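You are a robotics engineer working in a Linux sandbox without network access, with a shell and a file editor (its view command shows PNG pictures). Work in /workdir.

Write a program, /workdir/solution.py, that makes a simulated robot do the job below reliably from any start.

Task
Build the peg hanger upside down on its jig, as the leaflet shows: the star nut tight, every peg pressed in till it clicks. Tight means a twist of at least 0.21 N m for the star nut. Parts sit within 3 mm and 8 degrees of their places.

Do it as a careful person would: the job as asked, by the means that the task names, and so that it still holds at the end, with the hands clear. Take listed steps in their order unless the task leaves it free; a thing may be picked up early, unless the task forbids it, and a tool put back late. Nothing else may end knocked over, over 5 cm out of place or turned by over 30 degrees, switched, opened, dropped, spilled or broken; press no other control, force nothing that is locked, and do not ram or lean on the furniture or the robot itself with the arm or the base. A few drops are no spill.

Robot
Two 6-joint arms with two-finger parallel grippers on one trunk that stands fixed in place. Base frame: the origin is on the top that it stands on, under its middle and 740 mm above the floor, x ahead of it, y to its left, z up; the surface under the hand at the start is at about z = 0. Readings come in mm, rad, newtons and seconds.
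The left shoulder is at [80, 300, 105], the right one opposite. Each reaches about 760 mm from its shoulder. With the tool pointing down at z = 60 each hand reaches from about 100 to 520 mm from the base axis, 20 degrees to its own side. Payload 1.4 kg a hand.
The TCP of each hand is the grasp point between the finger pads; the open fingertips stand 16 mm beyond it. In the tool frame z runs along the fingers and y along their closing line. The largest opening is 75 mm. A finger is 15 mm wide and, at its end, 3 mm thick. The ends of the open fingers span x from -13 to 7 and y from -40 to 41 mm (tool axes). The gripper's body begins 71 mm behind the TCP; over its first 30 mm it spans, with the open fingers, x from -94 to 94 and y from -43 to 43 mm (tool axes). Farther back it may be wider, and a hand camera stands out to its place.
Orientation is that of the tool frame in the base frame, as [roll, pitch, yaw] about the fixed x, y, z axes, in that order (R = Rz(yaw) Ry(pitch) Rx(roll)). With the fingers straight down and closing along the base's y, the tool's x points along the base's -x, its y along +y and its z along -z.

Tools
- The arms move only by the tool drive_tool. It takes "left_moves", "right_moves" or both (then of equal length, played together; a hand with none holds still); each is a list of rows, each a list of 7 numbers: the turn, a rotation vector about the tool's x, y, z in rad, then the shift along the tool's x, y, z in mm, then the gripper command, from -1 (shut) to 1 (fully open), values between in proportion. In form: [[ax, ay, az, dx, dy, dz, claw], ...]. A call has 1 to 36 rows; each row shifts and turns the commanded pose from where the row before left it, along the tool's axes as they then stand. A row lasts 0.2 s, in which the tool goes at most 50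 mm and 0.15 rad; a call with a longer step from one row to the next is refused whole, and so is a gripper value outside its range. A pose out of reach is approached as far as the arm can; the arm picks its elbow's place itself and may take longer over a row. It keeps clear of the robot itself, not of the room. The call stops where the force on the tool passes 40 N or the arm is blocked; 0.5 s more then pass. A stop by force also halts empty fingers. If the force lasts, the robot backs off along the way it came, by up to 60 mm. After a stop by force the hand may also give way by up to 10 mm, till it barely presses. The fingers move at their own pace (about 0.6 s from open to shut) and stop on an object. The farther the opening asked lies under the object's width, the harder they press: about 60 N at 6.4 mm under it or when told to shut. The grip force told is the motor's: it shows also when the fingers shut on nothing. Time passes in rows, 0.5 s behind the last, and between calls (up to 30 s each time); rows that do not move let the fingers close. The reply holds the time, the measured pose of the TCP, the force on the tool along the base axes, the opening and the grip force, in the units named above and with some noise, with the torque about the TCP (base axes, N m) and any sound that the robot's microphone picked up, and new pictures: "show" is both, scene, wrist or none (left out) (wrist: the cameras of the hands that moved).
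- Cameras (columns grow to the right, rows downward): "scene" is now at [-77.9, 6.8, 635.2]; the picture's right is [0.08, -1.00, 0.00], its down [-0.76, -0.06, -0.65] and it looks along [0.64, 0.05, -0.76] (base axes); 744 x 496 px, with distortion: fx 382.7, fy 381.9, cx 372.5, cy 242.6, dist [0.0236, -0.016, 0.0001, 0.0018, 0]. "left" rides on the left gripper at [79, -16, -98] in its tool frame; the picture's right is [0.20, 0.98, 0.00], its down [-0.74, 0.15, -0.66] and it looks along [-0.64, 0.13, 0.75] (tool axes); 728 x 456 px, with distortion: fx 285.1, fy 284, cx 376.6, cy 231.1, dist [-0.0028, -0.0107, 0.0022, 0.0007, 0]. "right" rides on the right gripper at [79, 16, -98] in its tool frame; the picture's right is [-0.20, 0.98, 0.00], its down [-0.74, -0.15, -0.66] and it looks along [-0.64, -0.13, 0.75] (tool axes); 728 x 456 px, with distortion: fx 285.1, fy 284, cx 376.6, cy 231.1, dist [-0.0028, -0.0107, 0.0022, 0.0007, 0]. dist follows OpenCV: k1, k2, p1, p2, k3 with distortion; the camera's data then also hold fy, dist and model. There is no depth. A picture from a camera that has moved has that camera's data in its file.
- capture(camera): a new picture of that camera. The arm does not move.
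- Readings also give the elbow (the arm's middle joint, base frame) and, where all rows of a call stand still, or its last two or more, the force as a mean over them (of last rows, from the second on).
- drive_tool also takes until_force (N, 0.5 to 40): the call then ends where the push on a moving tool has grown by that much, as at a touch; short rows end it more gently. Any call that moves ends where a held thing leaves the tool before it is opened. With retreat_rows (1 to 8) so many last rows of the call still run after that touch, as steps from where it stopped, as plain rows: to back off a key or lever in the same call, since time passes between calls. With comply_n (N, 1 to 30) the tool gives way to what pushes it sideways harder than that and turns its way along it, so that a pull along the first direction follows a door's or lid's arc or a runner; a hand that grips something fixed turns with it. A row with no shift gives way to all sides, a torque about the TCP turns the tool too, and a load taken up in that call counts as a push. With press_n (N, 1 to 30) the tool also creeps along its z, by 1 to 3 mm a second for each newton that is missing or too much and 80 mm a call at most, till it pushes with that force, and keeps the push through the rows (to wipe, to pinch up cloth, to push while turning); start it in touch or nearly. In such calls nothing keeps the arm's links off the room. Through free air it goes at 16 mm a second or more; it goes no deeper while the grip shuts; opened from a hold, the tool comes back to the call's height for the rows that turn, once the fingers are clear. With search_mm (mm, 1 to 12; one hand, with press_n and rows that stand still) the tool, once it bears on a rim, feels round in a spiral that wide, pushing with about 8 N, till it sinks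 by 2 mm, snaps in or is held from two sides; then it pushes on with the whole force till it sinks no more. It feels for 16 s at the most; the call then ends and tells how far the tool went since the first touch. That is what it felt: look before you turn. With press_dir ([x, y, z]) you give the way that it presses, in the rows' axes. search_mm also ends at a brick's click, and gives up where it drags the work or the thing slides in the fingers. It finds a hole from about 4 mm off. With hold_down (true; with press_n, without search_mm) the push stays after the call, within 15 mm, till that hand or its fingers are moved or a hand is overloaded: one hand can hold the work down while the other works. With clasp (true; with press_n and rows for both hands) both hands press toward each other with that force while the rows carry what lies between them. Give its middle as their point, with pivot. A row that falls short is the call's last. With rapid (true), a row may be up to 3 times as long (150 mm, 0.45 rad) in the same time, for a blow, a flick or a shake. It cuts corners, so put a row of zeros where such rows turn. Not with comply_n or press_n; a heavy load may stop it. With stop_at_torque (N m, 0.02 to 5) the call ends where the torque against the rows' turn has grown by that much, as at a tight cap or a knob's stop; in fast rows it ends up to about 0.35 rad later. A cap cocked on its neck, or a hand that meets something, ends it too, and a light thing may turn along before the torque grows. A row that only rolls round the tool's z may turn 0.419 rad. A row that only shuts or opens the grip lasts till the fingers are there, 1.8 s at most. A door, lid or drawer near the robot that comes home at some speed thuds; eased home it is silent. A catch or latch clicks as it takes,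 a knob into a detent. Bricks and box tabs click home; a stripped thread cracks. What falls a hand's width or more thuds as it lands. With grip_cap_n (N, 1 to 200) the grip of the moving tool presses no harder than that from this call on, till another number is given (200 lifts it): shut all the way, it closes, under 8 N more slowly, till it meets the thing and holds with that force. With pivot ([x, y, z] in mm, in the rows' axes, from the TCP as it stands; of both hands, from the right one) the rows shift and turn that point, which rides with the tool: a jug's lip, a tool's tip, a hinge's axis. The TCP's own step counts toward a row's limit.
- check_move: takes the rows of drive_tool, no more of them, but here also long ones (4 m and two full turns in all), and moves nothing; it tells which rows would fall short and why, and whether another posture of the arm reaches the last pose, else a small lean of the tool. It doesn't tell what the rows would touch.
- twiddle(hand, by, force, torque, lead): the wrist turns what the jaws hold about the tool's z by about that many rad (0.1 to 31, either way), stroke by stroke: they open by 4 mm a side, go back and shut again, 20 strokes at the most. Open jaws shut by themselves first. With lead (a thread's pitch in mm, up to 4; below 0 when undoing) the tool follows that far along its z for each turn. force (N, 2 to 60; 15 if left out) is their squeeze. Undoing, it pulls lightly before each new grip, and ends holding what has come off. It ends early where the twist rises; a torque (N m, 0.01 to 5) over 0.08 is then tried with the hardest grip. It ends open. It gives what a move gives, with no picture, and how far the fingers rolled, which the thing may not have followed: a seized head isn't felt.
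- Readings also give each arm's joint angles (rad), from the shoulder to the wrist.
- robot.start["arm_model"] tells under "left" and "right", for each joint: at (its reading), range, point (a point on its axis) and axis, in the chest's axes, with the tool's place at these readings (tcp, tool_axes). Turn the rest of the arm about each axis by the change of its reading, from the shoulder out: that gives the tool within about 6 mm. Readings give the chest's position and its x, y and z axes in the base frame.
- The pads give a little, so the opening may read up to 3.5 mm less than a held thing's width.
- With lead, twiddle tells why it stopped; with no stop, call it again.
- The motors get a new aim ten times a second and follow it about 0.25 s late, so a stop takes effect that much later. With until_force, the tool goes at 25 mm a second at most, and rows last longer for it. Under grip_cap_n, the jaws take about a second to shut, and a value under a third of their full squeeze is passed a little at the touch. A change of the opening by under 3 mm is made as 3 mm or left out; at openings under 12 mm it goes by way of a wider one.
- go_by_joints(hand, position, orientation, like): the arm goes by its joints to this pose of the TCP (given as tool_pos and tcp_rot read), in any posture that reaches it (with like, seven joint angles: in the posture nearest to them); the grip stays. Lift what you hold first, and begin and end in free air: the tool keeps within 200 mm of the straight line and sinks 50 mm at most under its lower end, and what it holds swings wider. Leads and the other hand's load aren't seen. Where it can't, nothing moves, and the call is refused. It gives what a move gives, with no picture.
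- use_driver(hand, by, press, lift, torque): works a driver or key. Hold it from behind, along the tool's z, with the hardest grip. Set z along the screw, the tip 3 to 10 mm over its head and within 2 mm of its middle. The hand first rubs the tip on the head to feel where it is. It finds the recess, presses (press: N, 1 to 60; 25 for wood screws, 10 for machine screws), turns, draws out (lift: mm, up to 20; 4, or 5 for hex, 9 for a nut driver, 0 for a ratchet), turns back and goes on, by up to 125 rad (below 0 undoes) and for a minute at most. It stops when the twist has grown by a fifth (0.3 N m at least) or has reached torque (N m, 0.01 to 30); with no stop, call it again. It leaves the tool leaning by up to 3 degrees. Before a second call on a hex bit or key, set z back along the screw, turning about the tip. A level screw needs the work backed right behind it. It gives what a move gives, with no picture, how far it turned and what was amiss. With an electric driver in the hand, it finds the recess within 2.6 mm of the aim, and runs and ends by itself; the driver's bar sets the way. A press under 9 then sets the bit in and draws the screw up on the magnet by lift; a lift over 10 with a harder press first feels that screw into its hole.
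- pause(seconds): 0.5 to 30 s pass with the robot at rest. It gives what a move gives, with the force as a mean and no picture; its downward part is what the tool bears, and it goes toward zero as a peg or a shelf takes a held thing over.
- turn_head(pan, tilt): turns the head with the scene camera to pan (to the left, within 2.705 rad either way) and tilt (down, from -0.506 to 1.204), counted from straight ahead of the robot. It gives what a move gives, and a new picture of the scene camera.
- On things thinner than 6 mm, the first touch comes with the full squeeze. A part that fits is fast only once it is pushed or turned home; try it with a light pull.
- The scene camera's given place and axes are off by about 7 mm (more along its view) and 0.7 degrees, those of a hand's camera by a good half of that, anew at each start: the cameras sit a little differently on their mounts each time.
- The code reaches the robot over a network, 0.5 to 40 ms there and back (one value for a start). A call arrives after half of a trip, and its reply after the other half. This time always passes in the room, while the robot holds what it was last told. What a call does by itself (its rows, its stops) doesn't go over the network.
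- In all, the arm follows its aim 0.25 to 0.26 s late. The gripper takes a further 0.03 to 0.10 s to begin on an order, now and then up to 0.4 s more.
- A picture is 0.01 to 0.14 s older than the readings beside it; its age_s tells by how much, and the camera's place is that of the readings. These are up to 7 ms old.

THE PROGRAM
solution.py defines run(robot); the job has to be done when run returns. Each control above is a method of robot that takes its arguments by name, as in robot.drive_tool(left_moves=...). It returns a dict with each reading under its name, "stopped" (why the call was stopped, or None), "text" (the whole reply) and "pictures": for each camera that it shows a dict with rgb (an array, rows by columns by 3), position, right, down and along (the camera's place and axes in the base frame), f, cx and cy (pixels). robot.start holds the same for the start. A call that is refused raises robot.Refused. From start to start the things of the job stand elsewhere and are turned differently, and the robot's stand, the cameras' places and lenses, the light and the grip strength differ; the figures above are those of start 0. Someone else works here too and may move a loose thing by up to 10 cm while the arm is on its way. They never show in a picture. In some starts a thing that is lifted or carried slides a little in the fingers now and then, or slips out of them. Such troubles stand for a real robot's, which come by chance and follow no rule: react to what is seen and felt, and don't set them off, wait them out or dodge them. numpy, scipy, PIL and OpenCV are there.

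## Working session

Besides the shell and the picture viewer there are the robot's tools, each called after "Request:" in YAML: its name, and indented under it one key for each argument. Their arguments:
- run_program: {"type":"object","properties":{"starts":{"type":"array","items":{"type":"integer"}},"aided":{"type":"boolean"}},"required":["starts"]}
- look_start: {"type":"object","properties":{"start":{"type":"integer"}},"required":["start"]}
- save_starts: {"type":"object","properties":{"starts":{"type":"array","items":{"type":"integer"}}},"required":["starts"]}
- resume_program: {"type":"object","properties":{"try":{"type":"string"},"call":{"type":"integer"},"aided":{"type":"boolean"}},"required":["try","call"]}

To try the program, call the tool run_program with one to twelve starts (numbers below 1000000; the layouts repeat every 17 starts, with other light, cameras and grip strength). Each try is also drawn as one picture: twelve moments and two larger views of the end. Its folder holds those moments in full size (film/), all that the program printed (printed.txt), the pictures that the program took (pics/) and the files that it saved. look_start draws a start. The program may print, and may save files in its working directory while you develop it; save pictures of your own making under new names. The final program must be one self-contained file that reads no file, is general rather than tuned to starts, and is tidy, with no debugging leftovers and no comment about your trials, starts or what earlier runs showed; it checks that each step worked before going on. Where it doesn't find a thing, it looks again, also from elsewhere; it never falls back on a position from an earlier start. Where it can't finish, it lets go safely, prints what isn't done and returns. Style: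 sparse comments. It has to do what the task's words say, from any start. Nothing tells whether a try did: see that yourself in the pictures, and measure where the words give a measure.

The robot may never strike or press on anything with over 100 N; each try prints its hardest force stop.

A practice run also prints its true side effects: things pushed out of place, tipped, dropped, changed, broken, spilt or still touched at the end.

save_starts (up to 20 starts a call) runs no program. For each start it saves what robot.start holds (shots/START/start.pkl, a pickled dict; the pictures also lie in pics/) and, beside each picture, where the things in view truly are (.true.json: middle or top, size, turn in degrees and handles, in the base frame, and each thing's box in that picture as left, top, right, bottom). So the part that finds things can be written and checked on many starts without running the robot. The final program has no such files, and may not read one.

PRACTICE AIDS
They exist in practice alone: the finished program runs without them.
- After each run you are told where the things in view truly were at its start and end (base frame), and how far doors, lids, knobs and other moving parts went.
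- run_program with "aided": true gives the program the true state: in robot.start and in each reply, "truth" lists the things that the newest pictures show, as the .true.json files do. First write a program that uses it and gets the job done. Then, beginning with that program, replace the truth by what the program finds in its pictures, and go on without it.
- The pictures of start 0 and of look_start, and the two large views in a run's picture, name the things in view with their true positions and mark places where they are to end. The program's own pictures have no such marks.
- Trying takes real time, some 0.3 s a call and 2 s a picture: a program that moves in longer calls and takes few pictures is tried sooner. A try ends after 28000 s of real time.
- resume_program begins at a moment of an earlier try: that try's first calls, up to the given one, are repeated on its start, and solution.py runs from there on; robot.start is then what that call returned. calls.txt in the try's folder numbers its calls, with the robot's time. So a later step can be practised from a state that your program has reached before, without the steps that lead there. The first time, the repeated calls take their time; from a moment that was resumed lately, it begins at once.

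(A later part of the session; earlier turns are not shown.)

```bash
cd /workdir && cat src/c_vision.py
```

```text
# ---------------------------------------------------------------- pictures

def ramp(x, zero, one):
    return np.clip((x - zero) / (one - zero), 0, 1)


def colour_match(rgb, colour):
    """How well each colour (last axis, 0 to 255) fits a material, from 0 to 1."""
    hsv = cv2.cvtColor(np.asarray(rgb, np.float32).reshape(1, -1, 3), cv2.COLOR_RGB2HSV).reshape(rgb.shape)
    h, s, v = hsv[..., 0], hsv[..., 1], hsv[..., 2]

    def hue(middle, half, soft):
        return ramp(np.abs(wrap(h - middle, 360)), half + soft, half)
    if colour == 'teal':
        return hue(178, 12, 8) * ramp(s, .3, .5) * ramp(v, 12, 25)
    if colour == 'white':
        return ramp(s, .42, .28) * ramp(v, 45, 80)
    if colour == 'red':
        return hue(0, 12, 7) * ramp(s, .5, .62) * ramp(v, 25, 45)
    if colour == 'yellow':
        return hue(50, 8, 5) * ramp(s, .62, .75) * ramp(v, 30, 55)
    if colour == 'green':
        return hue(125, 28, 15) * ramp(s, .25, .4) * ramp(v, 15, 30)
    if colour == 'wood':
        return hue(27, 13, 10) * ramp(s, .2, .35)
    return ramp(v, 130, 70) * ramp(s * v, 45, 25)


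class View:
    """One picture, its lens, and the pose of its camera."""

    def __init__(self, picture):
        self.rgb = picture['rgb'].astype(np.float32)
        self.K = np.array([[picture['f'], 0, picture['cx']], [0, picture.get('fy', picture['f']), picture['cy']], [0, 0, 1]])
        self.dist = np.array(picture.get('dist', np.zeros(5)), float)
        axes = np.array([picture['right'], picture['down'], picture['along']]).T
        self.expect(pose(picture['position'], Rotation.from_matrix(axes).as_matrix()))
        self.size = np.array(self.rgb.shape[1::-1])
        self.hidden = np.zeros(self.rgb.shape[:2], bool)
        self.maps = {}

    def expect(self, T, spread=None):
        self.T, self.expected, self.spread = T, T, spread

    def colour(self, name):
        if name not in self.maps:
            self.maps[name] = colour_match(cv2.GaussianBlur(self.rgb, (0, 0), 0.7), name).astype(np.float32)
        return self.maps[name]

    def pixels(self, X):
        """Pixels of points given in the camera's axes."""
        z = np.maximum(X[..., 2], 1.)
        x, y = X[..., 0] / z, X[..., 1] / z
        k1, k2, p1, p2, k3 = self.dist
        r2 = np.minimum(x * x + y * y, 3.)
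        g = 1 + r2 * (k1 + r2 * (k2 + r2 * k3))
        u = x * g + 2 * p1 * x * y + p2 * (r2 + 2 * x * x)
        v = y * g + p1 * (r2 + 2 * y * y) + 2 * p2 * x * y
        return np.stack([u * self.K[0, 0] + self.K[0, 2], v * self.K[1, 1] + self.K[1, 2]], -1)

    def project(self, X):
        return self.pixels(apply(inv(self.T), X))

    def rays(self, uv):
        xy = cv2.undistortPoints(np.asarray(uv, float).reshape(-1, 1, 2), self.K, self.dist).reshape(-1, 2)
        return unit(np.c_[xy, np.ones(len(xy))] @ self.T[:3, :3].T)

    def on_level(self, uv, z):
        d = self.rays(uv)
        return self.T[:3, 3] + d * ((z - self.T[2, 3]) / np.minimum(d[:, 2], -1e-3))[:, None]

    def shows(self, uv, border=3):
        ok = np.all((uv > border) & (uv < self.size - 1 - border), -1)
        ij = np.clip(uv, 0, self.size - 1).round().astype(int)
        return ok & ~self.hidden[ij[..., 1], ij[..., 0]]

    def outline(self, hulls, grow=0):
        """The pixels that convex solids cover; their corners are given in the camera's axes."""
        mask = np.zeros(self.hidden.shape, np.uint8)
        for X in hulls:
            if X[:, 2].min() > 5:
                cv2.fillConvexPoly(mask, cv2.convexHull(np.round(self.pixels(X) * 8).astype(np.int32)), 1, shift=3)
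        return cv2.dilate(mask, cv2.getStructuringElement(cv2.MORPH_ELLIPSE, (2 * grow + 1,) * 2)) > 0

    def covered_by(self, bodies, grow=0):
        return self.outline([apply(b.in_camera(self), X) for b in bodies for X in b.shape.hulls], grow)

    def hide_balls(self, balls):
        mask = self.hidden.astype(np.uint8)
        for X, r in zip(apply(inv(self.T), balls[:, :3]), balls[:, 3]):
            if X[2] > r + 10 and norm(X[:2]) < 1.7 * X[2]:
                size = r * self.K[0, 0] * norm(X) / X[2] ** 2
                cv2.circle(mask, tuple(int(c) for c in self.pixels(X)), int(size) + 2, 1, -1)
        self.hidden = mask > 0


def sample(image, uv):
    uv = uv.astype(np.float32)
    return cv2.remap(image, uv[..., 0], uv[..., 1], cv2.INTER_LINEAR, borderMode=cv2.BORDER_REPLICATE)


# ---------------------------------------------------------------- fitting shapes to edges

def solids_seen(view, bodies):
    """The bodies' convex solids in the camera's axes: planes, centres and radii."""
    parts = []
    for body in bodies:
        C, (planes, centres, radii) = body.in_camera(view), body.shape.solids
        parts.append((planes @ inv(C), apply(C, centres), radii))
    return [np.concatenate(column) for column in zip(*parts)]


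def unhidden(solids, X):
    planes, centres, radii = solids
    free, length = np.ones(len(X), bool), norm(X)
    d = X / length[:, None]
    along = d @ centres.T
    near = (np.sum(centres ** 2, 1) - along ** 2 < radii ** 2) & (along - radii < length[:, None]) & (along + radii > 0)
    i, j = np.nonzero(near)
    if len(i):
        rate = np.einsum('nkc,nc->nk', planes[j, :, :3], d[i])
        t = -planes[j, :, 3] / np.where(np.abs(rate) < 1e-9, 1e-9, rate)
        enter = np.max(np.where(rate < -1e-9, t, 0), 1)
        leave = np.minimum(np.min(np.where(rate >= -1e-9, t, 1e9), 1), length[i])
        free[i[enter < leave]] = False
    return free


class Body:
    """A shape at a pose: in the room, or, if it is held, in the axes of that hand's camera.
    slack holds how far the pose may be off, along and about its own axes."""

    def __init__(self, shape, T, slack=None, held=False):
        self.shape, self.T, self.expected, self.held = shape, T, T, held
        self.slack = None if slack is None else np.array(slack, float)
        self.support = self.seen = 0.
        self.cov = None

    def found(self, least=15):
        return self.seen >= least and self.support > 0.5

    def in_camera(self, view):
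        return self.T if self.held else inv(view.T) @ self.T


def visible_edges(view, body, solids):
    """Indices of the body's edge points that the picture should show, about 3 px apart."""
    e, C = body.shape, body.in_camera(view)
    eye = inv(C)[:3, 3]
    sight = unit(eye - e.points)
    f1, f2 = np.sum(sight * e.normal1, 1), np.sum(sight * e.normal2, 1)
    outline = (f1 > 0) != (f2 > 0)
    narrow = (np.minimum(f1, f2) > 0) & (np.minimum(f1, f2) < 0.1)
    keep = np.where(e.smooth, outline, np.maximum(f1, f2) > 0.03) & ~(narrow & ~e.smooth & (e.inner == 0))
    across = norm(np.cross(sight, e.tangents))
    keep &= (across > 0.3) & (e.rank < across * e.spacing * view.K[0, 0] / norm(eye - e.points) / 3)
    idx = np.nonzero(keep)[0]
    X = apply(C, e.points[idx])
    shown = (X[:, 2] > 15) & view.shows(view.pixels(X))
    idx = idx[shown][unhidden(solids, X[shown])]
    return idx, outline[idx], (e.normal1 + e.normal2)[idx]


def edge_candidates(view, body, solids, reach):
    """For each visible edge point: its pixel, the direction across the edge, and the likely edges on that line."""
    idx, outline, out = visible_edges(view, body, solids)
    if len(idx) < 3:
        return None
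    e, C = body.shape, body.in_camera(view)
    X = apply(C, e.points[idx])
    uv = view.pixels(X)
    along = unit(view.pixels(X + 0.1 * e.tangents[idx] @ C[:3, :3].T) - uv)
    n = along[:, ::-1] * [1, -1]
    rim = e.inner[idx] > 0
    out = np.where(rim[:, None], e.normal2[idx], out)
    n *= np.where(np.sum((view.pixels(X + 0.1 * out @ C[:3, :3].T) - uv) * n, 1) < 0, -1, 1)[:, None]
    steps = np.arange(-reach - 3, reach + 4.)
    line = uv[:, None] + steps[:, None] * n[:, None]
    rgb = sum(sample(view.rgb, line + k * along[:, None]) for k in (-1, 0, 1)) / 3
    slope = (rgb[:, 2:] - rgb[:, :-2]) / 2
    grad = norm(slope)
    mid, low, high = grad[:, 2:-2], grad[:, 1:-3], grad[:, 3:-1]
    where = steps[3:-3] + np.clip(0.5 * (high - low) / np.maximum(2 * mid - low - high, 1e-6), -.5, .5)
    contrast = mid / (norm(rgb[:, 3:-3]) + 40)
    like = (mid >= low) * (mid > high) * contrast ** 2 / (contrast ** 2 + 0.025 ** 2)
    match = sample(view.colour(e.colour), line)
    inside, outside = np.maximum(match[:, :-6], match[:, 1:-5]), match[:, 6:]
    darker = slope[:, 2:-2].sum(-1) < 0
    like *= np.where(rim[:, None], (0.1 + 0.9 * inside) * darker,
                     np.where(outline[:, None], (0.03 + 0.97 * inside) * (1 - 0.6 * outside),
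                              (0.1 + 0.9 * inside) * (0.3 + 0.7 * outside) * 0.6))
    like *= view.shows(line[:, 3:-3], 1)
    best = np.argsort(-like, 1)[:, :4]
    return dict(idx=idx, points=e.points[idx], uv=uv, n=n, weight=e.weight[idx],
                where=np.take_along_axis(where, best, 1), like=np.take_along_axis(like, best, 1))


def edge_pull(view, body, c, sigma):
    """Residuals across the edges, their weights, and their slopes for the body's and the camera's pose."""
    C = body.in_camera(view)
    X = apply(C, c['points'])
    miss = c['where'] - np.sum((view.pixels(X) - c['uv']) * c['n'], 1)[:, None]
    w = c['like'] * np.exp(-0.5 * (miss / sigma) ** 2)
    total = w.sum(1)
    residual = (w * miss).sum(1) / np.maximum(total, 1e-9)
    g = c['n'] * view.K[0, 0] / X[:, 2:]
    g = np.c_[g, -np.sum(g * X[:, :2], 1) / X[:, 2]]
    own = g @ C[:3, :3]
    return residual, total / (total + 0.08), np.c_[own, np.cross(c['points'], own)], -np.c_[g, np.cross(X, g)]


def fit(view, bodies, reaches=(10, 5, 3), blockers=(), steady=False):
    """Moves the camera and the bodies, as far as their slack lets them, till the shapes lie on the picture's edges."""
    loose = [b for b in bodies if b.slack is not None]
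    start = [view.T if steady else view.expected] + [b.expected for b in loose]
    priors = [np.eye(6) * 1e12 if steady else np.linalg.inv(view.spread)]
    priors += [np.diag(b.slack ** -2.) if b.slack.ndim == 1 else np.linalg.inv(b.slack) for b in loose]
    size = 6 * len(start)
    for reach in reaches:
        solids = solids_seen(view, [*bodies, *blockers])
        found = [(b, edge_candidates(view, b, solids, reach)) for b in bodies]
        for sigma in np.geomspace(reach * 0.6, max(reach * 0.2, 0.6), 5):
            H, rhs = np.zeros((size, size)), np.zeros(size)
            for b, c in found:
                if c is None:
                    b.support = b.seen = 0.
                    continue
                residual, w, own, camera = edge_pull(view, b, c, sigma)
                b.seen, b.support = c['weight'].sum(), np.average(w, weights=c['weight'])
                J = np.zeros((len(w), size))
                if not b.held:
                    J[:, :6] = camera
                if b.slack is not None:
                    k = 6 + 6 * loose.index(b)
                    J[:, k:k + 6] = own
                w = w * c['weight'] / (0.5 + sigma) ** 2
                H += J.T @ (J * w[:, None])
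                rhs += J.T @ (w * residual)
            for k, thing in enumerate([view] + loose):
                s = slice(6 * k, 6 * k + 6)
                H[s, s] += priors[k]
                rhs[s] -= priors[k] @ offset(start[k], thing.T)
            cov = np.linalg.inv(H)
            step = cov @ rhs
            for k, thing in list(enumerate([view] + loose))[steady:]:
                thing.T = nudged(thing.T, step[6 * k:6 * k + 6])
                thing.cov = cov[6 * k:6 * k + 6, 6 * k:6 * k + 6]
    return sum(b.support * b.seen for b in bodies)


# ---------------------------------------------------------------- searching a picture

def pattern_scores(view, image, inside, outside, places, yaws):
    """How much more of the image's colour lies at the inside points than at the outside ones, by place and yaw."""
    image = np.where(view.hidden, 0.3, image).astype(np.float32)
    points, to_camera = np.vstack([inside, outside]), inv(view.T)
    origins = apply(to_camera, places).astype(np.float32)[:, None]
    scores = np.zeros((len(places), len(yaws)))
    for k, yaw in enumerate(yaws):
        uv = view.pixels(origins + (points @ (to_camera[:3, :3] @ rz(yaw)).T).astype(np.float32)).astype(np.float32)
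        value = cv2.remap(image, uv[..., 0], uv[..., 1], cv2.INTER_LINEAR, borderValue=0.3)
        scores[:, k] = value[:, :len(inside)].mean(1) - value[:, len(inside):].sum(1) / max(len(outside), 1)
    return scores


def coloured_places(view, image, z, pitch, near, within):
    """Grid points at height z whose pixels have the colour."""
    steps = np.arange(-within, within + 1., pitch)
    X = at_level(np.stack(np.meshgrid(steps, steps), -1).reshape(-1, 2) + near[:2], z)
    C = apply(inv(view.T), X)
    uv = view.pixels(C)
    keep = (C[:, 2] > 30) & (norm(C[:, :2]) < 1.7 * C[:, 2]) & view.shows(uv)
    X, ij = X[keep], uv[keep].round().astype(int)
    X = X[image[ij[:, 1], ij[:, 0]] > 0.4]
    return X[::1 + len(X) // 12000]


def best_places(scores, places, yaws, spacing, count, least):
    top, found = scores.max(1), []
    while len(found) < count and len(top) and top.max() > least:
        i = top.argmax()
        found.append((upright(*places[i], yaws[scores[i].argmax()]), top[i]))
        top[norm(places - places[i]) < spacing] = -1
    return found


def search(view, shape, rest, near, within, count, yaws, known=None):
    """Likely poses of a shape that lies as in the pose rest, but anywhere and at any of the yaws."""
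    corners = apply(rest, shape.corners)
    low, high = corners.min(0), corners.max(0)
    middle = (low + high) / 2
    hull = corners[ConvexHull(corners[:, :2]).vertices, :2] - middle[:2]
    ends = np.roll(hull, -1, 0)
    run = np.r_[0, np.cumsum(norm(ends - hull))]
    at = np.linspace(0, run[-1], 24, endpoint=False)
    rim = np.stack([np.interp(at, run, np.r_[hull[:, k], hull[0, k]]) for k in (0, 1)], 1)
    away = unit(np.roll(rim, -1, 0) - np.roll(rim, 1, 0))[:, ::-1] * [1, -1]
    narrow = (high - low)[:2].min()
    level = low[2] + min(high[2] - low[2], 22) * .55
    inside = at_level(np.vstack([rim - away * min(.3 * narrow, 6), rim[::3] / 2]), 0)
    outside = at_level(rim + away * (4 + (high[2] - low[2]) * .5 if high[2] - low[2] < 35 else 14), 0)
    image = view.colour(shape.colour) * (1 if known is None else ~known)
    places = coloured_places(view, image, level, 3., near, within)
    if not len(places):
        return []
    scores = pattern_scores(view, image, inside, outside, places, yaws)
    origin = pose(-np.r_[middle[:2], level]) @ rest
    return [T @ origin for T, _ in best_places(scores, places, yaws, max(narrow * .7, 12), count, .3)]
```

```bash
cd /workdir && cat src/d_arm.py
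```

```text
# ---------------------------------------------------------------- keeping clear

FINGER_BALLS = np.array([(x, y, z, r) for z, xs, y, r in (
    (12.5, (-8, -2.5, 3), 1.5, 3), (5, (-12, -5, 2), 2, 3.5), (-3, (-18, -9, 1), 3, 4), (-13, (-27, -18, -9, 0), 4, 5),
    (-25, (-36, -19, -2), 7, 7), (-38, (-46, -25, -4), 10, 9), (-55, (-62, -35, -7), 13, 12),
    (-70, (-80, -44, -10), 12, 15)) for x in xs], float)
PALM_BALLS = np.array([(x, y, -90, 22) for x in (-68, -20) for y in (-28, 0, 28)]
                      + [(-44, 0, -120, 36), (-44, 0, -160, 36), (-85, 0, -105, 25)], float)


def moved_balls(T, balls):
    return np.c_[apply(T, balls[:, :3]), balls[:, 3]]


def hand_balls(hand, gap):
    """Balls that cover the gripper and its camera, in the tool's axes; the fingers come first."""
    finger = FINGER_BALLS + [0, gap / 2, 0, 0]
    camera, root = np.array([87., -17.5 * SIDE[hand], -108]), np.array([-44., 0, -135])
    stalk = [(*(camera + k * (root - camera)), 8) for k in (.18, .3, .42, .54, .66)]
    return np.vstack([finger, finger * [1, -1, 1, 1], PALM_BALLS, [(*camera, 19)], stalk])


def arm_balls(hand, q, on_tool):
    points, axes, T = chain(hand, q)
    links = [(*(points[4] + 75 * axes[4] + k * (points[3] - points[4])), 48) for k in (-.3, .3)]
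    links += [(*(points[i] + k * (points[i - 1] - points[i])), 44) for i, count in ((4, 2), (3, 5))
              for k in np.arange(count) / count]
    return np.vstack([moved_balls(T, on_tool), links])


def upper_arm_balls(hand, q):
    points = chain(hand, q)[0]
    return np.array([(*(points[1] + k * (points[2] - points[1])), 52) for k in np.linspace(-.25, 1, 8)])


class Obstacles:
    """Tells how far balls are from each of a list of things, and (last) from the table and the robot."""

    def __init__(self, things, balls=()):
        groups = [[(thing.T @ T, size) for T, size in thing.shape.blocks] for thing in things]
        groups.append([(pose((0, 0, -500)), (5000, 5000, 500, 0)), (pose((-30, 0, 350)), (70, 70, 350, 70))]
                      + [(pose(base + 70 * UP), (58, 58, 70, 58)) for base in BASE.values()]
                      + [(pose(ball[:3]), (ball[3],) * 4) for ball in balls])
        self.starts = np.cumsum([0] + [len(group) for group in groups[:-1]])
        self.frames = np.array([inv(T)[:3] for group in groups for T, _ in group])
        self.sizes = np.array([size for group in groups for _, size in group], float)

    def gaps(self, balls):
        X = np.abs(self.frames[:, :, :3] @ balls[:, :3].T + self.frames[:, :, 3:])
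        half_x, half_y, half_z, corner = self.sizes.T[:, :, None]
        dx, dy, dz = X[:, 0] - half_x + corner, X[:, 1] - half_y + corner, X[:, 2] - half_z
        level = np.hypot(np.maximum(dx, 0), np.maximum(dy, 0)) + np.minimum(np.maximum(dx, dy), 0) - corner
        gap = np.hypot(np.maximum(level, 0), np.maximum(dz, 0)) + np.minimum(np.maximum(level, dz), 0)
        return np.minimum.reduceat((gap - balls[:, 3]).min(1), self.starts)


# ---------------------------------------------------------------- calibration

class Calibration:
    """A Kalman filter for what lies between readings and truth. For each arm: the joints' offsets, their sag,
    their play (which changes as the arm moves) and the camera's seat; and a level shift of all that is on the table."""
    PLAY = np.array([2, 2.5, 2.5, 3, 3, 3]) * 1e-3
    SPREAD = np.r_[np.array([.8, .9, .9, 3, 2, 2]) * DEG, 0, 1.5e-5, 2e-5, 4e-5, 4e-5, 4e-5, PLAY, 4, 4, 7, [.5 * DEG] * 3]
    FIRST = {'left': 0, 'right': 24}

    def __init__(self):
        self.x = np.zeros(51)
        self.P = np.diag(np.r_[self.SPREAD, self.SPREAD, 9, 9, 1.2 * DEG] ** 2)
        self.last = {}

    def slopes(self, hand, q):
        levers = jacobian(hand, q, apply(forward(hand, q), [-35, 0, -100]))[2] + [0, 250, 220, 40, 0, 0]
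        return np.hstack([np.eye(6), np.diag(levers), np.eye(6)])

    def joint_errors(self, hand, q):
        k = self.FIRST[hand]
        return self.slopes(hand, q) @ self.x[k:k + 18]

    def seat(self, hand):
        k = self.FIRST[hand]
        return self.x[k + 18:k + 24]

    def moved_to(self, hand, q):
        keep = np.exp(-norm(q - self.last.get(hand, q)) / 0.6 - 0.03)
        self.last[hand] = q
        play = self.FIRST[hand] + np.arange(12, 18)
        self.x[play] *= keep
        self.P[play] *= keep
        self.P[:, play] *= keep
        self.P[play, play] += (1 - keep ** 2) * self.PLAY ** 2

    def seat_slopes(self, hand):
        J = np.zeros((6, 51))
        J[:, self.FIRST[hand] + 18:self.FIRST[hand] + 24] = np.eye(6)
        return J

    def camera_slopes(self, hand, q, camera, centre):
        """How the state moves the camera, in its own axes, against the things on the table."""
        J, own = self.seat_slopes(hand), np.kron(np.eye(2), camera[:3, :3].T)
        k = self.FIRST[hand]
        J[:, k:k + 18] = own @ jacobian(hand, q, camera[:3, 3]) @ self.slopes(hand, q)
        J[:, 48:] = -own @ np.array([np.eye(6)[0], np.eye(6)[1], np.r_[np.cross(UP, camera[:3, 3] - centre), UP]]).T
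        return J

    def spread(self, J):
        return J @ self.P @ J.T + np.diag([.15] * 3 + [.03 * DEG] * 3) ** 2

    def learn(self, J, change, cov):
        """Takes in a fit that began with the spread of J, moved the camera by change and left it cov.
        Returns the level shift (x, y, yaw) that is due for the things on the table."""
        before = self.spread(J)
        gain = self.P @ J.T @ np.linalg.inv(before)
        self.x += gain @ change
        self.P -= gain @ (before - cov) @ gain.T
        shift, self.x[48:] = self.x[48:].copy(), 0
        return shift


# ---------------------------------------------------------------- moving an arm

class Trouble(Exception):
    """A step did not go as planned."""


def read_pose(reply, hand):
    return pose(reply[hand + '_tool_pos'], Rotation.from_euler('xyz', reply[hand + '_tcp_rot']).as_matrix())


class Arm:
    """Moves one arm. Joint angles and poses are the true ones, as far as the calibration knows them."""
    WIDEST, MOST_LEAD = 75., np.array([4, 4, 5, .03, .03, .03])

    def __init__(self, link, calibration, hand):
        self.link, self.calibration, self.hand = link, calibration, hand
        self.aim = self.wanted = self.reading
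        self.claw = 2 * min(self.gap / self.WIDEST, 1) - 1
        self.camera_seat = inv(read_pose(link.reply, hand)) @ View(link.reply['pictures'][hand]).T
        self.held = self.hold = None

    @property
    def reading(self):
        return inverse(self.hand, read_pose(self.link.reply, self.hand))

    @property
    def q(self):
        return self.reading + self.calibration.joint_errors(self.hand, self.reading)

    @property
    def T(self):
        return forward(self.hand, self.q)

    @property
    def gap(self):
        return self.link.reply[self.hand + '_finger_gap']

    @property
    def mount(self):
        return nudged(self.camera_seat, self.calibration.seat(self.hand))

    def as_read(self, q):
        return q - self.calibration.joint_errors(self.hand, q - self.calibration.joint_errors(self.hand, q))

    def room(self, q):
        """How far these joint angles are from the nearest limit."""
        k = Calibration.FIRST[self.hand]
        return joint_room(q - self.calibration.x[k:k + 6])

    def on_tool(self, gap=None):
        balls = hand_balls(self.hand, self.gap if gap is None else gap)
        return balls if self.held is None else np.vstack([balls, moved_balls(self.hold, self.held.shape.balls)])

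    def balls(self):
        return np.vstack([arm_balls(self.hand, self.q, self.on_tool()), upper_arm_balls(self.hand, self.q)])

    def fingers(self):
        return [Body(FINGERS[side], inv(self.mount) @ pose((0, side * self.gap / 2, 0)), held=True) for side in FINGERS]

    def play(self, aims, **options):
        """Commands the joint readings in aims, one a row."""
        reply = self.link.reply
        for first in range(0, len(aims), 36):
            chunk = aims[first:first + 36]
            poses = [forward(self.hand, q) for q in (self.aim, *chunk)]
            rows = [[*np.roll(offset(A, B), 3).tolist(), self.claw] for A, B in zip(poses, poses[1:])]
            reply = self.link.call('drive_tool', **{self.hand + '_moves': rows}, **options)
            self.aim = self.wanted = chunk[-1]
            if reply['stopped'] or 'out of reach' in reply['text']:
                self.aim = self.wanted = self.reading
                break
        if self.held and self.claw < 0 and ('left the tool' in reply['text'] or self.gap < 5):
            part, self.held = self.held, None
            part.T, part.state = self.T @ self.hold, 'lost'
            raise Trouble(f'the {part.kind} slipped out of the {self.hand} hand')
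        return reply

    def steps(self, path, step):
        """Rows of at most step mm along a path of true joint angles."""
        aims, last = [], self.aim
        for q in map(self.as_read, path):
            if joint_room(q) < 0.003:
                raise Trouble('out of reach')
            between = [forward(self.hand, last + k * (q - last)) for k in np.linspace(0, 1, 7)]
            moves = np.array([offset(A, B) for A, B in zip(between, between[1:])])
            count = int(6 * max(norm(moves[:, :3]).max() / step, norm(moves[:, 3:]).max() / min(.13, step / 120))) + 1
            aims += [last + (q - last) * (k + 1) / count for k in range(count)]
            last = q
        return aims

    def follow(self, path, step=35., **options):
        reply = self.play(self.steps(path, step), **options)
        if reply['stopped'] or 'out of reach' in reply['text']:
            raise Trouble(f'the {self.hand} arm was stopped on its way')
        return reply

    def straight(self, goal):
        start = self.T
        count = int(norm(goal[:3, 3] - start[:3, 3]) / 12) + 1
        return [inverse(self.hand, pose(start[:3, 3] + (goal - start)[:3, 3] * k, blend(start, goal, k)[:3, :3]))
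                for k in np.arange(1, count + 1) / count]

    def slide(self, goal, step=12., **options):
        return self.follow(self.straight(goal), step, **options)

    def track(self, goal, gain=.6, upward=1.):
        """A small step to a goal. The command leads by more, the more the steps before fell short."""
        wanted, aimed, now = (forward(self.hand, q) for q in (self.wanted, self.aim, self.reading))
        lead = apart(wanted, aimed) + gain * apart(now, wanted) * [1, 1, upward, 1, 1, 1]
        lead = np.clip(lead, -self.MOST_LEAD, self.MOST_LEAD)
        reply = self.follow([inverse(self.hand, pose(goal[:3, 3] + lead[:3], rotmat(lead[3:]) @ goal[:3, :3]))], 8)
        self.wanted = self.as_read(inverse(self.hand, goal))
        return reply

    def settle(self, goal, tolerance, point=(0, 0, 0), tries=6):
        """Steps till the point (tool axes) lies within tolerance of its goal; half of a miss in height counts."""
        for _ in range(tries):
            if norm((apply(self.T, point) - apply(goal, point)) * [1, 1, .5]) < tolerance:
                return True
            self.track(goal, .8)
        return False

    def open(self, gap):
        self.claw = float(np.clip(2 * gap / self.WIDEST - 1, -1, 1))
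        return self.play([self.aim])

    def shut(self, force=200):
        self.claw = -1.
        return self.play([self.aim] * 2, grip_cap_n=force)

    def lifted(self, q, z, inward=0.):
        """Joint angles with the TCP raised to z, leaning out and drawn in as far as that takes."""
        T = forward(self.hand, q)
        out = unit((T[:3, 3] - BASE[self.hand]) * [1, 1, 0])
        for pitch in np.arange(0, 70, 2) * DEG:
            point = T[:3, 3] + UP * max(z - T[2, 3], 0) - out * inward
            higher = inverse(self.hand, pose(point, rotmat(np.cross(out, UP) * pitch) @ T[:3, :3]))
            if self.room(higher) > min(0.05, self.room(q) - 1e-6):
                return higher
        return None


class Link:
    """The robot, and its newest readings."""

    def __init__(self, robot):
        self.robot, self.reply, self.sounds = robot, robot.start, []

    def call(self, tool, **arguments):
        reply = getattr(self.robot, tool)(**arguments)
        if 'left_tool_pos' in reply:
            self.reply = reply
        return reply
```

```bash
cd /workdir && cat src/e_plan.py
```

```text
# ---------------------------------------------------------------- planning

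class Thing:
    """Something on the table. Its state is fixed, loose, held or placed."""

    def __init__(self, kind, T, state='loose'):
        self.kind, self.shape, self.T, self.state = kind, SHAPES[kind], T, state
        self.checked = False


class Grasp:
    """Where the TCP lies in a part's axes, how wide the part is there, and how little that is liked."""

    def __init__(self, point, heading, lean, width, cost=0.):
        R = pointing(heading, lean)
        self.T, self.width, self.lean = pose(point - R @ [-1, 0, 6], R), width, lean
        self.opening, self.cost = width + 17, cost


def lowest_grip(lean):
    """The lowest that the middle of the pads may be over a surface."""
    return 1.5 + 10 * np.cos(lean) + max(8 * np.sin(lean), -12 * np.sin(lean))


def grasps_of(kind):
    leans = np.arange(0, 51, 5) * DEG
    if kind == 'bar':
        return [Grasp((x, 0, lowest_grip(lean)), heading, lean, 16, cost + abs(lean - .1) * 3 + heading * .2)
                for x, cost in ((36, 0), (48, .3), (80, 1.5)) for heading in (0, np.pi) for lean in (-.35, -.17, *leans)]
    if kind in ('disc', 'nut'):
        floor, width = (4.6, 26) if kind == 'disc' else (0, 33)
        return [Grasp((0, 0, floor + lowest_grip(lean)), heading, lean, width, abs(lean - .2) * 3)
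                for heading in np.arange(12) * 30 * DEG + (0 if kind == 'disc' else 0) for lean in leans]
    height = PEG_HEIGHT[kind]
    return [Grasp((0, 0, z), k * np.pi / 2, lean, 13 if k % 2 else 16, cost + abs(lean - .3) * 3 + (0 if k % 2 else .5))
            for k in range(4) for lean in leans for z, cost in ((.4 * height, 0), (.56 * height, .5))]


GRASPS = {kind: grasps_of(kind) for kind in ('bar', 'disc', 'nut', *PEG_HEIGHT)}
ENTRY = dict(bar=PIN_HEIGHT, disc=STUD_Z - PLATE_Z - BAR_TOP, nut=STUD_Z - PLATE_Z - BAR_TOP - DISC_TOP,
             **{colour: STEM for colour in PEG_HEIGHT})
HOPELESS = 1000.


def clear_above(kind):
    """How far a hand rises to be clear of a part that it has let go."""
    return 22 + PEG_HEIGHT.get(kind, 20) * .7


def approach(arm, goal, grasp, kind, rise, obstacles):
    """The cost of coming down onto a TCP pose, the last rise mm without turning, and the gaps on that way."""
    path = [inverse(arm.hand, shifted(goal, UP * z)) for z in (0, rise / 2, rise)]
    room = min(map(arm.room, path))
    if room < 0.06:
        return None
    over = arm.lifted(path[-1], goal[2, 3] + max(rise, clear_above(kind)))
    if over is None:
        return None
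    both = np.vstack([hand_balls(arm.hand, grasp.opening), hand_balls(arm.hand, grasp.width)[:2 * len(FINGER_BALLS)]])
    # The fingertips are meant to come close to what the part lies on.
    both[:, 3] += np.where(both[:, 2] > 10, -3, np.where(both[:, 2] < -80, 4, 0))
    gaps = np.min([obstacles.gaps(arm_balls(arm.hand, q, both)) for q in (*path, (path[-1] + over) / 2, over)], 0)
    reach = norm(goal[:2, 3] - BASE[arm.hand][:2])
    return 0.1 / room + (reach / 450) ** 2 + 2 * max(abs(path[0][5]) - 1.2, 0) + abs(path[0][4]), gaps


def crowding(gap):
    return HOPELESS if gap < 1.5 else 8 / gap


class Options:
    """The ways in which each arm and grasp can get at each of some poses of a kind of part."""

    def __init__(self, arms, kind, poses, rise, others, grasps=None):
        stand_ins = [Thing(kind, choices[0]) for choices in poses]
        obstacles, self.ways = Obstacles(others + stand_ins), [[] for _ in poses]
        for arm, grasp, (i, choices) in itertools.product(arms, grasps or GRASPS[kind], enumerate(poses)):
            for T in choices:
                way = approach(arm, T @ grasp.T, grasp, kind, rise, obstacles)
                if way:
                    cost, gaps = way
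                    fixed = min(gaps[-1], *gaps[:len(others)])
                    if crowding(fixed) < HOPELESS:
                        self.ways[i].append(((arm, grasp), T, cost, fixed, gaps[len(others):-1]))

    def costs(self, i, present):
        """The cost and pose for each (arm, grasp) at pose i, when the poses in present are taken by parts."""
        found = {}
        for key, T, cost, fixed, gaps in self.ways[i]:
            cost += crowding(min([fixed] + [gaps[k] for k in present if k != i]))
            if cost < found.get(key, (HOPELESS,))[0]:
                found[key] = cost, T
        return found


def plan_step(arms, parts, seats, others):
    """The first move of the cheapest order that brings the parts to the seats: (part, seat's number, arm, grasp).
    Arm and grasp are None if no single grasp will do."""
    kind = parts[0].kind
    picks = Options(arms, kind, [[part.T] for part in parts], STEM + 4 if kind in PEG_HEIGHT else 6, others)
    places = Options(arms, kind, seats, ENTRY[kind] + 9, others)

    @functools.cache
    def best(loose, free):
        if not loose:
            return 0, None
        moves, taken = [], set(range(len(seats))) - free
        for (i, pick), (j, place) in itertools.product([(i, picks.costs(i, loose)) for i in loose],
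                                                       [(j, places.costs(j, taken)) for j in free]):
            direct = [(pick[key][0] + place[key][0] + key[1].cost, key) for key in pick if key in place]
            detour = 40 + sum(min([cost for cost, _ in side.values()], default=200) for side in (pick, place))
            cost, key = min(direct + [(detour, (None, None))], key=lambda move: move[0])
            moves.append((cost + best(loose - {i}, free - {j})[0], (parts[i], j, *key)))
        return min(moves, key=lambda move: move[0])
    return best(frozenset(range(len(parts))), frozenset(range(len(seats))))


def path_margin(arm, path, obstacles, on_tool):
    """The least gap along a path of joint angles, less what is wanted there: more, the farther from its ends."""
    samples = [a + (b - a) * k for a, b in zip(path, path[1:])
               for k in np.linspace(0, 1, int(np.abs(b - a).max() / 0.035) + 2)]
    balls = [arm_balls(arm.hand, q, on_tool) for q in samples]
    gaps = np.array([obstacles.gaps(b).min() for b in balls])
    run = np.r_[0, np.cumsum([norm(b[0, :3] - a[0, :3]) for a, b in zip(balls, balls[1:])])]
    wanted = np.minimum(24, np.minimum(gaps[0] + .15 * run, gaps[-1] + .15 * (run[-1] - run)) - 2)
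    return np.min(gaps - wanted), gaps[len(gaps) // 8:-len(gaps) // 8].min(initial=99)


def route(arm, goal, obstacles):
    """A path of joint angles to the goal, over the things on the table."""
    start, on_tool, tried = arm.q, arm.on_tool(), []
    top = max(forward(arm.hand, q)[2, 3] for q in (start, goal))
    for inward, z in [(0, 0)] + list(itertools.product((0, 70, 150), top + np.array([0, 30, 60, 100, 150, 210]))):
        path = [start, arm.lifted(start, z, inward), arm.lifted(goal, z, inward), goal]
        if any(q is None for q in path):
            continue
        margin, least = path_margin(arm, path, obstacles, on_tool)
        if margin >= 0:
            return path[1:], 38.
        tried.append((margin, least, path[1:]))
    _, least, path = max(tried, key=lambda entry: entry[0], default=(0, 0, None))
    if least < 3:
        raise Trouble(f'no free way for the {arm.hand} arm')
    return path, 12.


def viewpoint(arm, target, obstacles, distance, swing=0., gap=25.):
    """Joint angles from which the hand's camera sees the target from about that far, as steeply as it can."""
    radial = np.arctan2(*(target - BASE[arm.hand])[1::-1])
    sight = np.array([-np.sin(19 * DEG), .1 * SIDE[arm.hand], np.cos(19 * DEG)])
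    options = itertools.product(np.arange(0, 61, 4), (0, 20, -20, 40, -40, 65, -65), (0, 25, 50, 90, 140, 200))
    for lean, turn, extra in sorted(options, key=lambda o: o[0] + .6 * abs(o[1]) + .35 * o[2]):
        R = pointing(radial + swing + turn * DEG, lean * DEG)
        q = inverse(arm.hand, pose(target - R @ (arm.camera_seat[:3, 3] + sight * (distance + extra)), R))
        if arm.room(q) > 0.06 and obstacles.gaps(arm_balls(arm.hand, q, arm.on_tool())).min() > gap:
            return lean + .35 * extra + norm(target - BASE[arm.hand]) / 30, q
    return HOPELESS, None
```

```bash
cd /workdir && cat src/f_eyes.py
```

```text
# ---------------------------------------------------------------- keeping track of the table

def slack_of(T, shift, height, tilt, turn):
    """The covariance, in its own axes, of a pose that may be off by so much sideways, upward, in tilt and in yaw."""
    R = np.kron(np.eye(2), T[:3, :3].T)
    return R @ np.diag([shift, shift, height, tilt, tilt, turn]) ** 2 @ R.T


def body_of(thing):
    if thing.state == 'fixed':
        return Body(thing.shape, thing.T)
    if thing.state == 'placed':
        slack = dict(hub=(.7, .05, .001, .02), bar=(.7, .2, .002, .02), disc=(.7, .3, .005, .01), nut=(.7, .5, .01, .15))
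        return Body(thing.shape, thing.T, slack_of(thing.T, *slack.get(thing.kind, (.6, .5, .02, .05))))
    slack = (5, .3, .025, .2) if thing.kind in PEG_HEIGHT else (6, .15, .002, .15)
    return Body(thing.shape, thing.T, slack_of(thing.T, *slack))


def turned_round(thing):
    """The other poses that look much like the thing's from afar."""
    if thing.kind == 'bar':
        return [thing.T @ upright(2 * thing.shape.middle[0], 0, 0, np.pi)]
    turns = dict(nut=(20, 40), disc=()).get(thing.kind, (90,))
    return [thing.T @ upright(0, 0, 0, turn * DEG) for turn in turns]


class Bench:
    """The arms, the things on the table, and the looking that keeps both known."""

    def __init__(self, robot):
        self.link, self.calibration = Link(robot), Calibration()
        self.arms = [Arm(self.link, self.calibration, hand) for hand in HANDS]
        self.things = []

    def all(self, kind, state=None):
        return [t for t in self.things if t.kind == kind and state in (None, t.state)]

    def standing(self, *but):
        return [t for t in self.things if t.state not in ('held', 'lost') and t not in but]

    def other(self, arm):
        return self.arms[1 - self.arms.index(arm)]

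    def obstacles(self, arm, *but):
        return Obstacles(self.standing(*but), self.other(arm).balls())

    @property
    def hub(self):
        return self.all('hub')[0].T

    @property
    def jig(self):
        return self.all('jig')[0].T

    def go(self, arm, q):
        if q is None:
            raise Trouble('out of reach')
        arm.follow(*route(arm, q, self.obstacles(arm)))

    def park(self, arm):
        heading = SIDE[arm.hand] * 25 * DEG
        q = inverse(arm.hand, pose(BASE[arm.hand] + rz(heading) @ [240, 0, 250], pointing(heading, 30 * DEG)))
        if np.abs(q - arm.q).max() > 0.15:
            self.go(arm, q)

    def take_turn(self, arm):
        self.park(self.other(arm))

    # -------- the head's camera

    def scene_view(self, picture):
        view = View(picture)
        view.expect(view.T, np.diag([10, 10, 14, .015, .015, .015]) ** 2)
        for arm in self.arms:
            view.hide_balls(arm.balls())
        return view

    def scene_views(self):
        for pan, tilt in ((0, .87), (.5, .87), (-.5, .87), (0, 1.15), (1., .95), (-1., .95)):
            yield self.scene_view(self.link.call('turn_head', pan=pan, tilt=tilt)['pictures']['scene'])

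    def hub_in(self, view, near, within, yaws):
        """The pose of the hub, as the view's camera is thought to stand, and the better pose of the camera."""
        given, best = view.T, (0, None, None)
        for T, yaw in itertools.product(search(view, SHAPES['disc'], pose(UP * (PLATE_Z - 8)), near, within, 3, [0.]), yaws):
            hub = upright(*T[:2, 3], 0, yaw)
            bodies = [Body(SHAPES[kind], hub) for kind in ('hub', 'jig')]
            up, middle = given[2, :3], apply(inv(given), hub[:3, 3])
            level = np.array([np.r_[6 * given[0, :3], 0, 0, 0], np.r_[6 * given[1, :3], 0, 0, 0], .12 * np.r_[np.cross(middle, up), up]])
            trial = copy.copy(view)
            trial.expect(given, level.T @ level + view.spread)
            score = fit(trial, bodies, (8, 4, 3) if middle[2] > 450 else (20, 12, 6, 3))
            if score > best[0] and bodies[0].found(30) and bodies[1].support > .4:
                best = score, hub, trial.T
        return best[1:]

    def find_jig(self):
        for view in itertools.chain([self.scene_view(self.link.reply['pictures']['scene'])], self.scene_views()):
            hub, camera = self.hub_in(view, np.array([330, 0]), 420, np.arange(0, 90, 10) * DEG)
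            if hub is not None:
                seen = view.T @ inv(camera) @ hub
                seen = upright(*apply(seen, UP * PLATE_Z)[:2], 0, yaw_of(seen))
                self.things = [Thing('hub', seen, 'fixed'), Thing('jig', seen, 'fixed')]
                view.T = seen @ inv(hub) @ camera
                return self.find_leaflet(view)
        raise Trouble('the hub and its jig are not to be seen')

    def find_leaflet(self, view):
        inside = [(0, y, z) for y in np.linspace(-195, 195, 7) for z in np.linspace(15, 282, 5)]
        outside = [(0, y, z) for y in np.linspace(-200, 200, 7) for z in (-20, 317)]
        outside += [(0, y, z) for y in (-230, 230) for z in np.linspace(10, 290, 6)]
        grid = np.array(list(itertools.product(np.arange(-48, 401., 16), np.arange(-400, 401., 16), [0])))
        places, yaws = grid[norm(grid) > 140] + self.hub[:3, 3], np.arange(-85, 86, 5) * DEG
        scores = pattern_scores(view, view.colour('white'), apply(SHEET, inside), apply(SHEET, outside), places, yaws)
        for T, _ in best_places(scores, places, yaws, 50, 1, .25):
            body = Body(SHAPES['leaflet'], T, slack_of(T, 10, .3, .002, .05))
            fit(view, [body], blockers=[Body(SHAPES['jig'], self.hub)], steady=True)
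            self.things = [t for t in self.things if t.kind != 'leaflet'] + [Thing('leaflet', body.T, 'fixed')]

    def align_scene(self, view):
        fit(view, [Body(t.shape, t.T) for t in self.things if t.state == 'placed' or t.kind in ('hub', 'jig')], (12, 6, 3))

    def spot(self, view, kind, count, near, within, rests=(np.eye(4),)):
        """Up to count parts of a kind that the view shows and that are not known yet."""
        shape, found = SHAPES[kind], []
        known = [Body(t.shape, t.T) for t in self.standing()]
        taken = view.covered_by([b for b in known if b.shape.colour == shape.colour or b.shape is SHAPES['leaflet']], 1)
        for rest in rests:
            yaws = np.arange(0, 360 if kind == 'bar' or rest[2, 2] < .9 else 1, 5) * DEG
            for T in search(view, shape, rest, near, within, count + 4, yaws, taken):
                guess = Thing(kind, T)
                for T in [T] + turned_round(guess):
                    body = Body(shape, T, slack_of(T, 6, .15, .002, .15))
                    fit(view, [body], (8, 4, 3), known, steady=True)
                    if body.found(10):
                        found.append(body)
        kept = []
        for body in sorted(found, key=lambda b: -b.support * b.seen ** .3):
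            thing = Thing(kind, body.T)
            balls = moved_balls(body.T, shape.balls * [1, 1, 1, 0])
            if len(kept) < count and Obstacles(self.standing() + kept).gaps(balls).min() > -1:
                kept.append(thing)
        return kept

    def find_stand(self, view):
        """The stand and its nine pegs, from the grid of the pegs' colours."""
        colours = np.max([view.colour(c) for c in PEG_HEIGHT], 0) * ~view.covered_by([body_of(t) for t in self.all('leaflet')], 3)
        places = coloured_places(view, colours, STAND_TOP + 25, 3., self.hub[:3, 3], 520)
        nodes = STAND_PITCH * np.array(list(itertools.product((-1, 0, 1), (-1, 0, 1), [0])))
        inside = np.array([node + (x, y, z) for node in nodes for x, y, z in
                           ((0, 0, -20), (4, 4, -10), (-4, 4, -10), (4, -4, -10), (-4, -4, -10), (0, 0, 5), (0, 0, 18))])
        yaws = np.arange(0, 90, 2) * DEG
        if not len(places):
            return
        scores = pattern_scores(view, colours, inside, np.zeros((0, 3)), places, yaws)
        for T, _ in best_places(scores, places, yaws, 20, 1, .7):
            stand = Thing('stand', shifted(T, -UP * T[2, 3]))
            poses = [stand.T @ pose(node + UP * STAND_TOP) for node in nodes]
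            axes = view.project(np.array([apply(P, np.outer(np.linspace(12, 44, 9), UP)) for P in poses]))
            kinds = ['yellow'] * 4 + ['red'] * 4 + ['green']
            match = np.array([sample(view.colour(kind), axes).mean(1) for kind in kinds])
            if view.shows(axes).mean() > .7:
                self.things += [stand] + [Thing(kinds[i], poses[j]) for i, j in zip(*linear_sum_assignment(-match))]

    def survey(self):
        wanted = dict(bar=4, disc=1, nut=1)
        for number, view in enumerate(self.scene_views()):
            self.align_scene(view)
            if number == 0:
                self.find_leaflet(view)
            if not self.all('stand'):
                self.find_stand(view)
            for kind, count in wanted.items():
                if len(self.all(kind)) < count:
                    self.things += self.spot(view, kind, count - len(self.all(kind)), self.hub[:3, 3], 600)
            if self.all('stand') and all(len(self.all(kind)) == count for kind, count in wanted.items()):
                return

    # -------- the hands' cameras

    def learn(self, J, view):
        x, y, yaw = self.calibration.learn(J, offset(view.expected, view.T), view.cov)
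        if self.things:
            middle = pose(self.jig[:3, 3])
            for thing in self.things:
                thing.T = middle @ upright(x, y, 0, yaw) @ inv(middle) @ thing.T

    def fit_fingers(self, arm, view):
        """Finds the camera's seat from the outline of the open fingers."""
        J, best = self.calibration.seat_slopes(arm.hand), (0, None)
        spread = self.calibration.spread(J)
        for guess in itertools.product(*[(0, -5, 5) if spread[0, 0] > 4 else (0,)] * 2, [0]):
            trial = copy.copy(view)
            trial.expect(arm.mount, spread)
            trial.T = nudged(trial.T, np.r_[guess, 0, 0, 0])
            bodies = [Body(FINGERS[side], pose((0, side * arm.gap / 2, 0))) for side in FINGERS]
            score = fit(trial, bodies, (14, 8, 4, 3))
            if score > best[0] and min(b.support for b in bodies) > .65:
                best = score, trial
        if best[1]:
            best[1].cov = np.linalg.inv(np.linalg.inv(spread) * .8 + np.linalg.inv(best[1].cov) * .2)
            self.learn(J, best[1])

    def hand_view(self, arm, fingers=False):
        view = View(self.link.call('capture', camera=arm.hand)['pictures'][arm.hand])
        self.calibration.moved_to(arm.hand, arm.reading)
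        if fingers:
            self.fit_fingers(arm, view)
        view.slopes = self.calibration.camera_slopes(arm.hand, arm.reading, arm.T @ arm.mount, self.jig[:3, 3])
        view.expect(arm.T @ arm.mount, self.calibration.spread(view.slopes))
        view.hidden = view.covered_by(arm.fingers(), 3)
        view.hidden[-45:] = True
        view.hide_balls(self.other(arm).balls())
        return view

    def calibrate(self, arm):
        """Looks at the hub from several sides."""
        self.take_turn(arm)
        arm.open(Arm.WIDEST)
        good = 0
        for swing, distance in ((0, 230), (45, 185), (-45, 185), (20, 270), (-20, 200), (0, 300)):
            _, q = viewpoint(arm, apply(self.hub, UP * PLATE_Z), self.obstacles(arm), distance, swing * DEG, 35)
            if q is None:
                continue
            self.go(arm, q)
            view = self.hand_view(arm, fingers=True)
            if not good:
                hub, camera = self.hub_in(view, self.hub[:3, 3], 70, yaw_of(self.hub) + np.array([0, -.06, .06]))
                if hub is None:
                    continue
                view.T = self.hub @ inv(hub) @ camera
            bodies = [Body(t.shape, t.T) for t in self.things if t.kind in ('hub', 'jig')]
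            fit(view, bodies, (16, 8, 4, 3) if good else (4, 3), self.blockers(view, 'hub', 'jig'))
            if bodies[0].found() and bodies[1].found():
                self.learn(view.slopes, view)
                good += 1
            if good == 3:
                break
        if not good:
            raise Trouble(f'the {arm.hand} hand does not see the hub')

    def in_view(self, view):
        near = []
        for thing in self.standing():
            X = apply(inv(view.T) @ thing.T, thing.shape.points[::25])
            if thing.kind != 'leaflet' and np.any((X[:, 2] > 15) & (norm(X) < 420) & view.shows(view.pixels(X))):
                near.append(thing)
        return near

    def blockers(self, view, *but):
        return [Body(t.shape, t.T) for t in self.in_view(view) if t.kind not in but]

    def look(self, arm, hold_slack=None):
        """Takes a picture with the hand and brings up to date what it shows. Returns the view and each thing's body."""
        view = self.hand_view(arm)
        bodies = {thing: body_of(thing) for thing in self.in_view(view)}
        if arm.held:
            R = np.kron(np.eye(2), arm.hold[:3, :3].T)
            slack = R @ np.diag(hold_slack or [1, .5, 1, .015, .03, .015]) ** 2 @ R.T
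            bodies[arm.held] = Body(arm.held.shape, inv(arm.mount) @ arm.hold, slack, held=True)
        for thing, body in bodies.items():
            if thing.state == 'loose' and not thing.checked:
                bodies[thing] = self.tell_apart(view, thing, [b for b in bodies.values() if b is not body])
        if not bodies:
            return view, bodies
        fit(view, list(bodies.values()), (9, 5, 3))
        good = [body for body in bodies.values() if body.found(4)]
        if not good:
            return view, bodies
        fit(view, good, (3,), [body for body in bodies.values() if body not in good])
        self.learn(view.slopes, view)
        follow = arm.T @ arm.mount @ inv(view.T)
        for thing, body in bodies.items():
            if body.found() and body.held:
                arm.hold = arm.mount @ body.T
            elif body.found(25) and body.slack is not None:
                thing.T = follow @ body.T
        return view, bodies

    def tell_apart(self, view, thing, blockers):
        """The body of a thing in whichever of its like poses fits the view best."""
        trials = [body_of(Thing(thing.kind, T)) for T in [thing.T] + turned_round(thing)]
        for body in trials:
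            trial = copy.copy(view)
            fit(trial, [body], (14, 8, 4, 3), blockers)
            body.T = view.T @ inv(trial.T) @ body.T
        trials.sort(key=lambda body: -body.support)
        lead = trials[0].support - trials[-1].support
        thing.checked = trials[0].found(60) and (thing.kind in ('disc', 'nut') or lead > 0.03)
        return trials[0]
```

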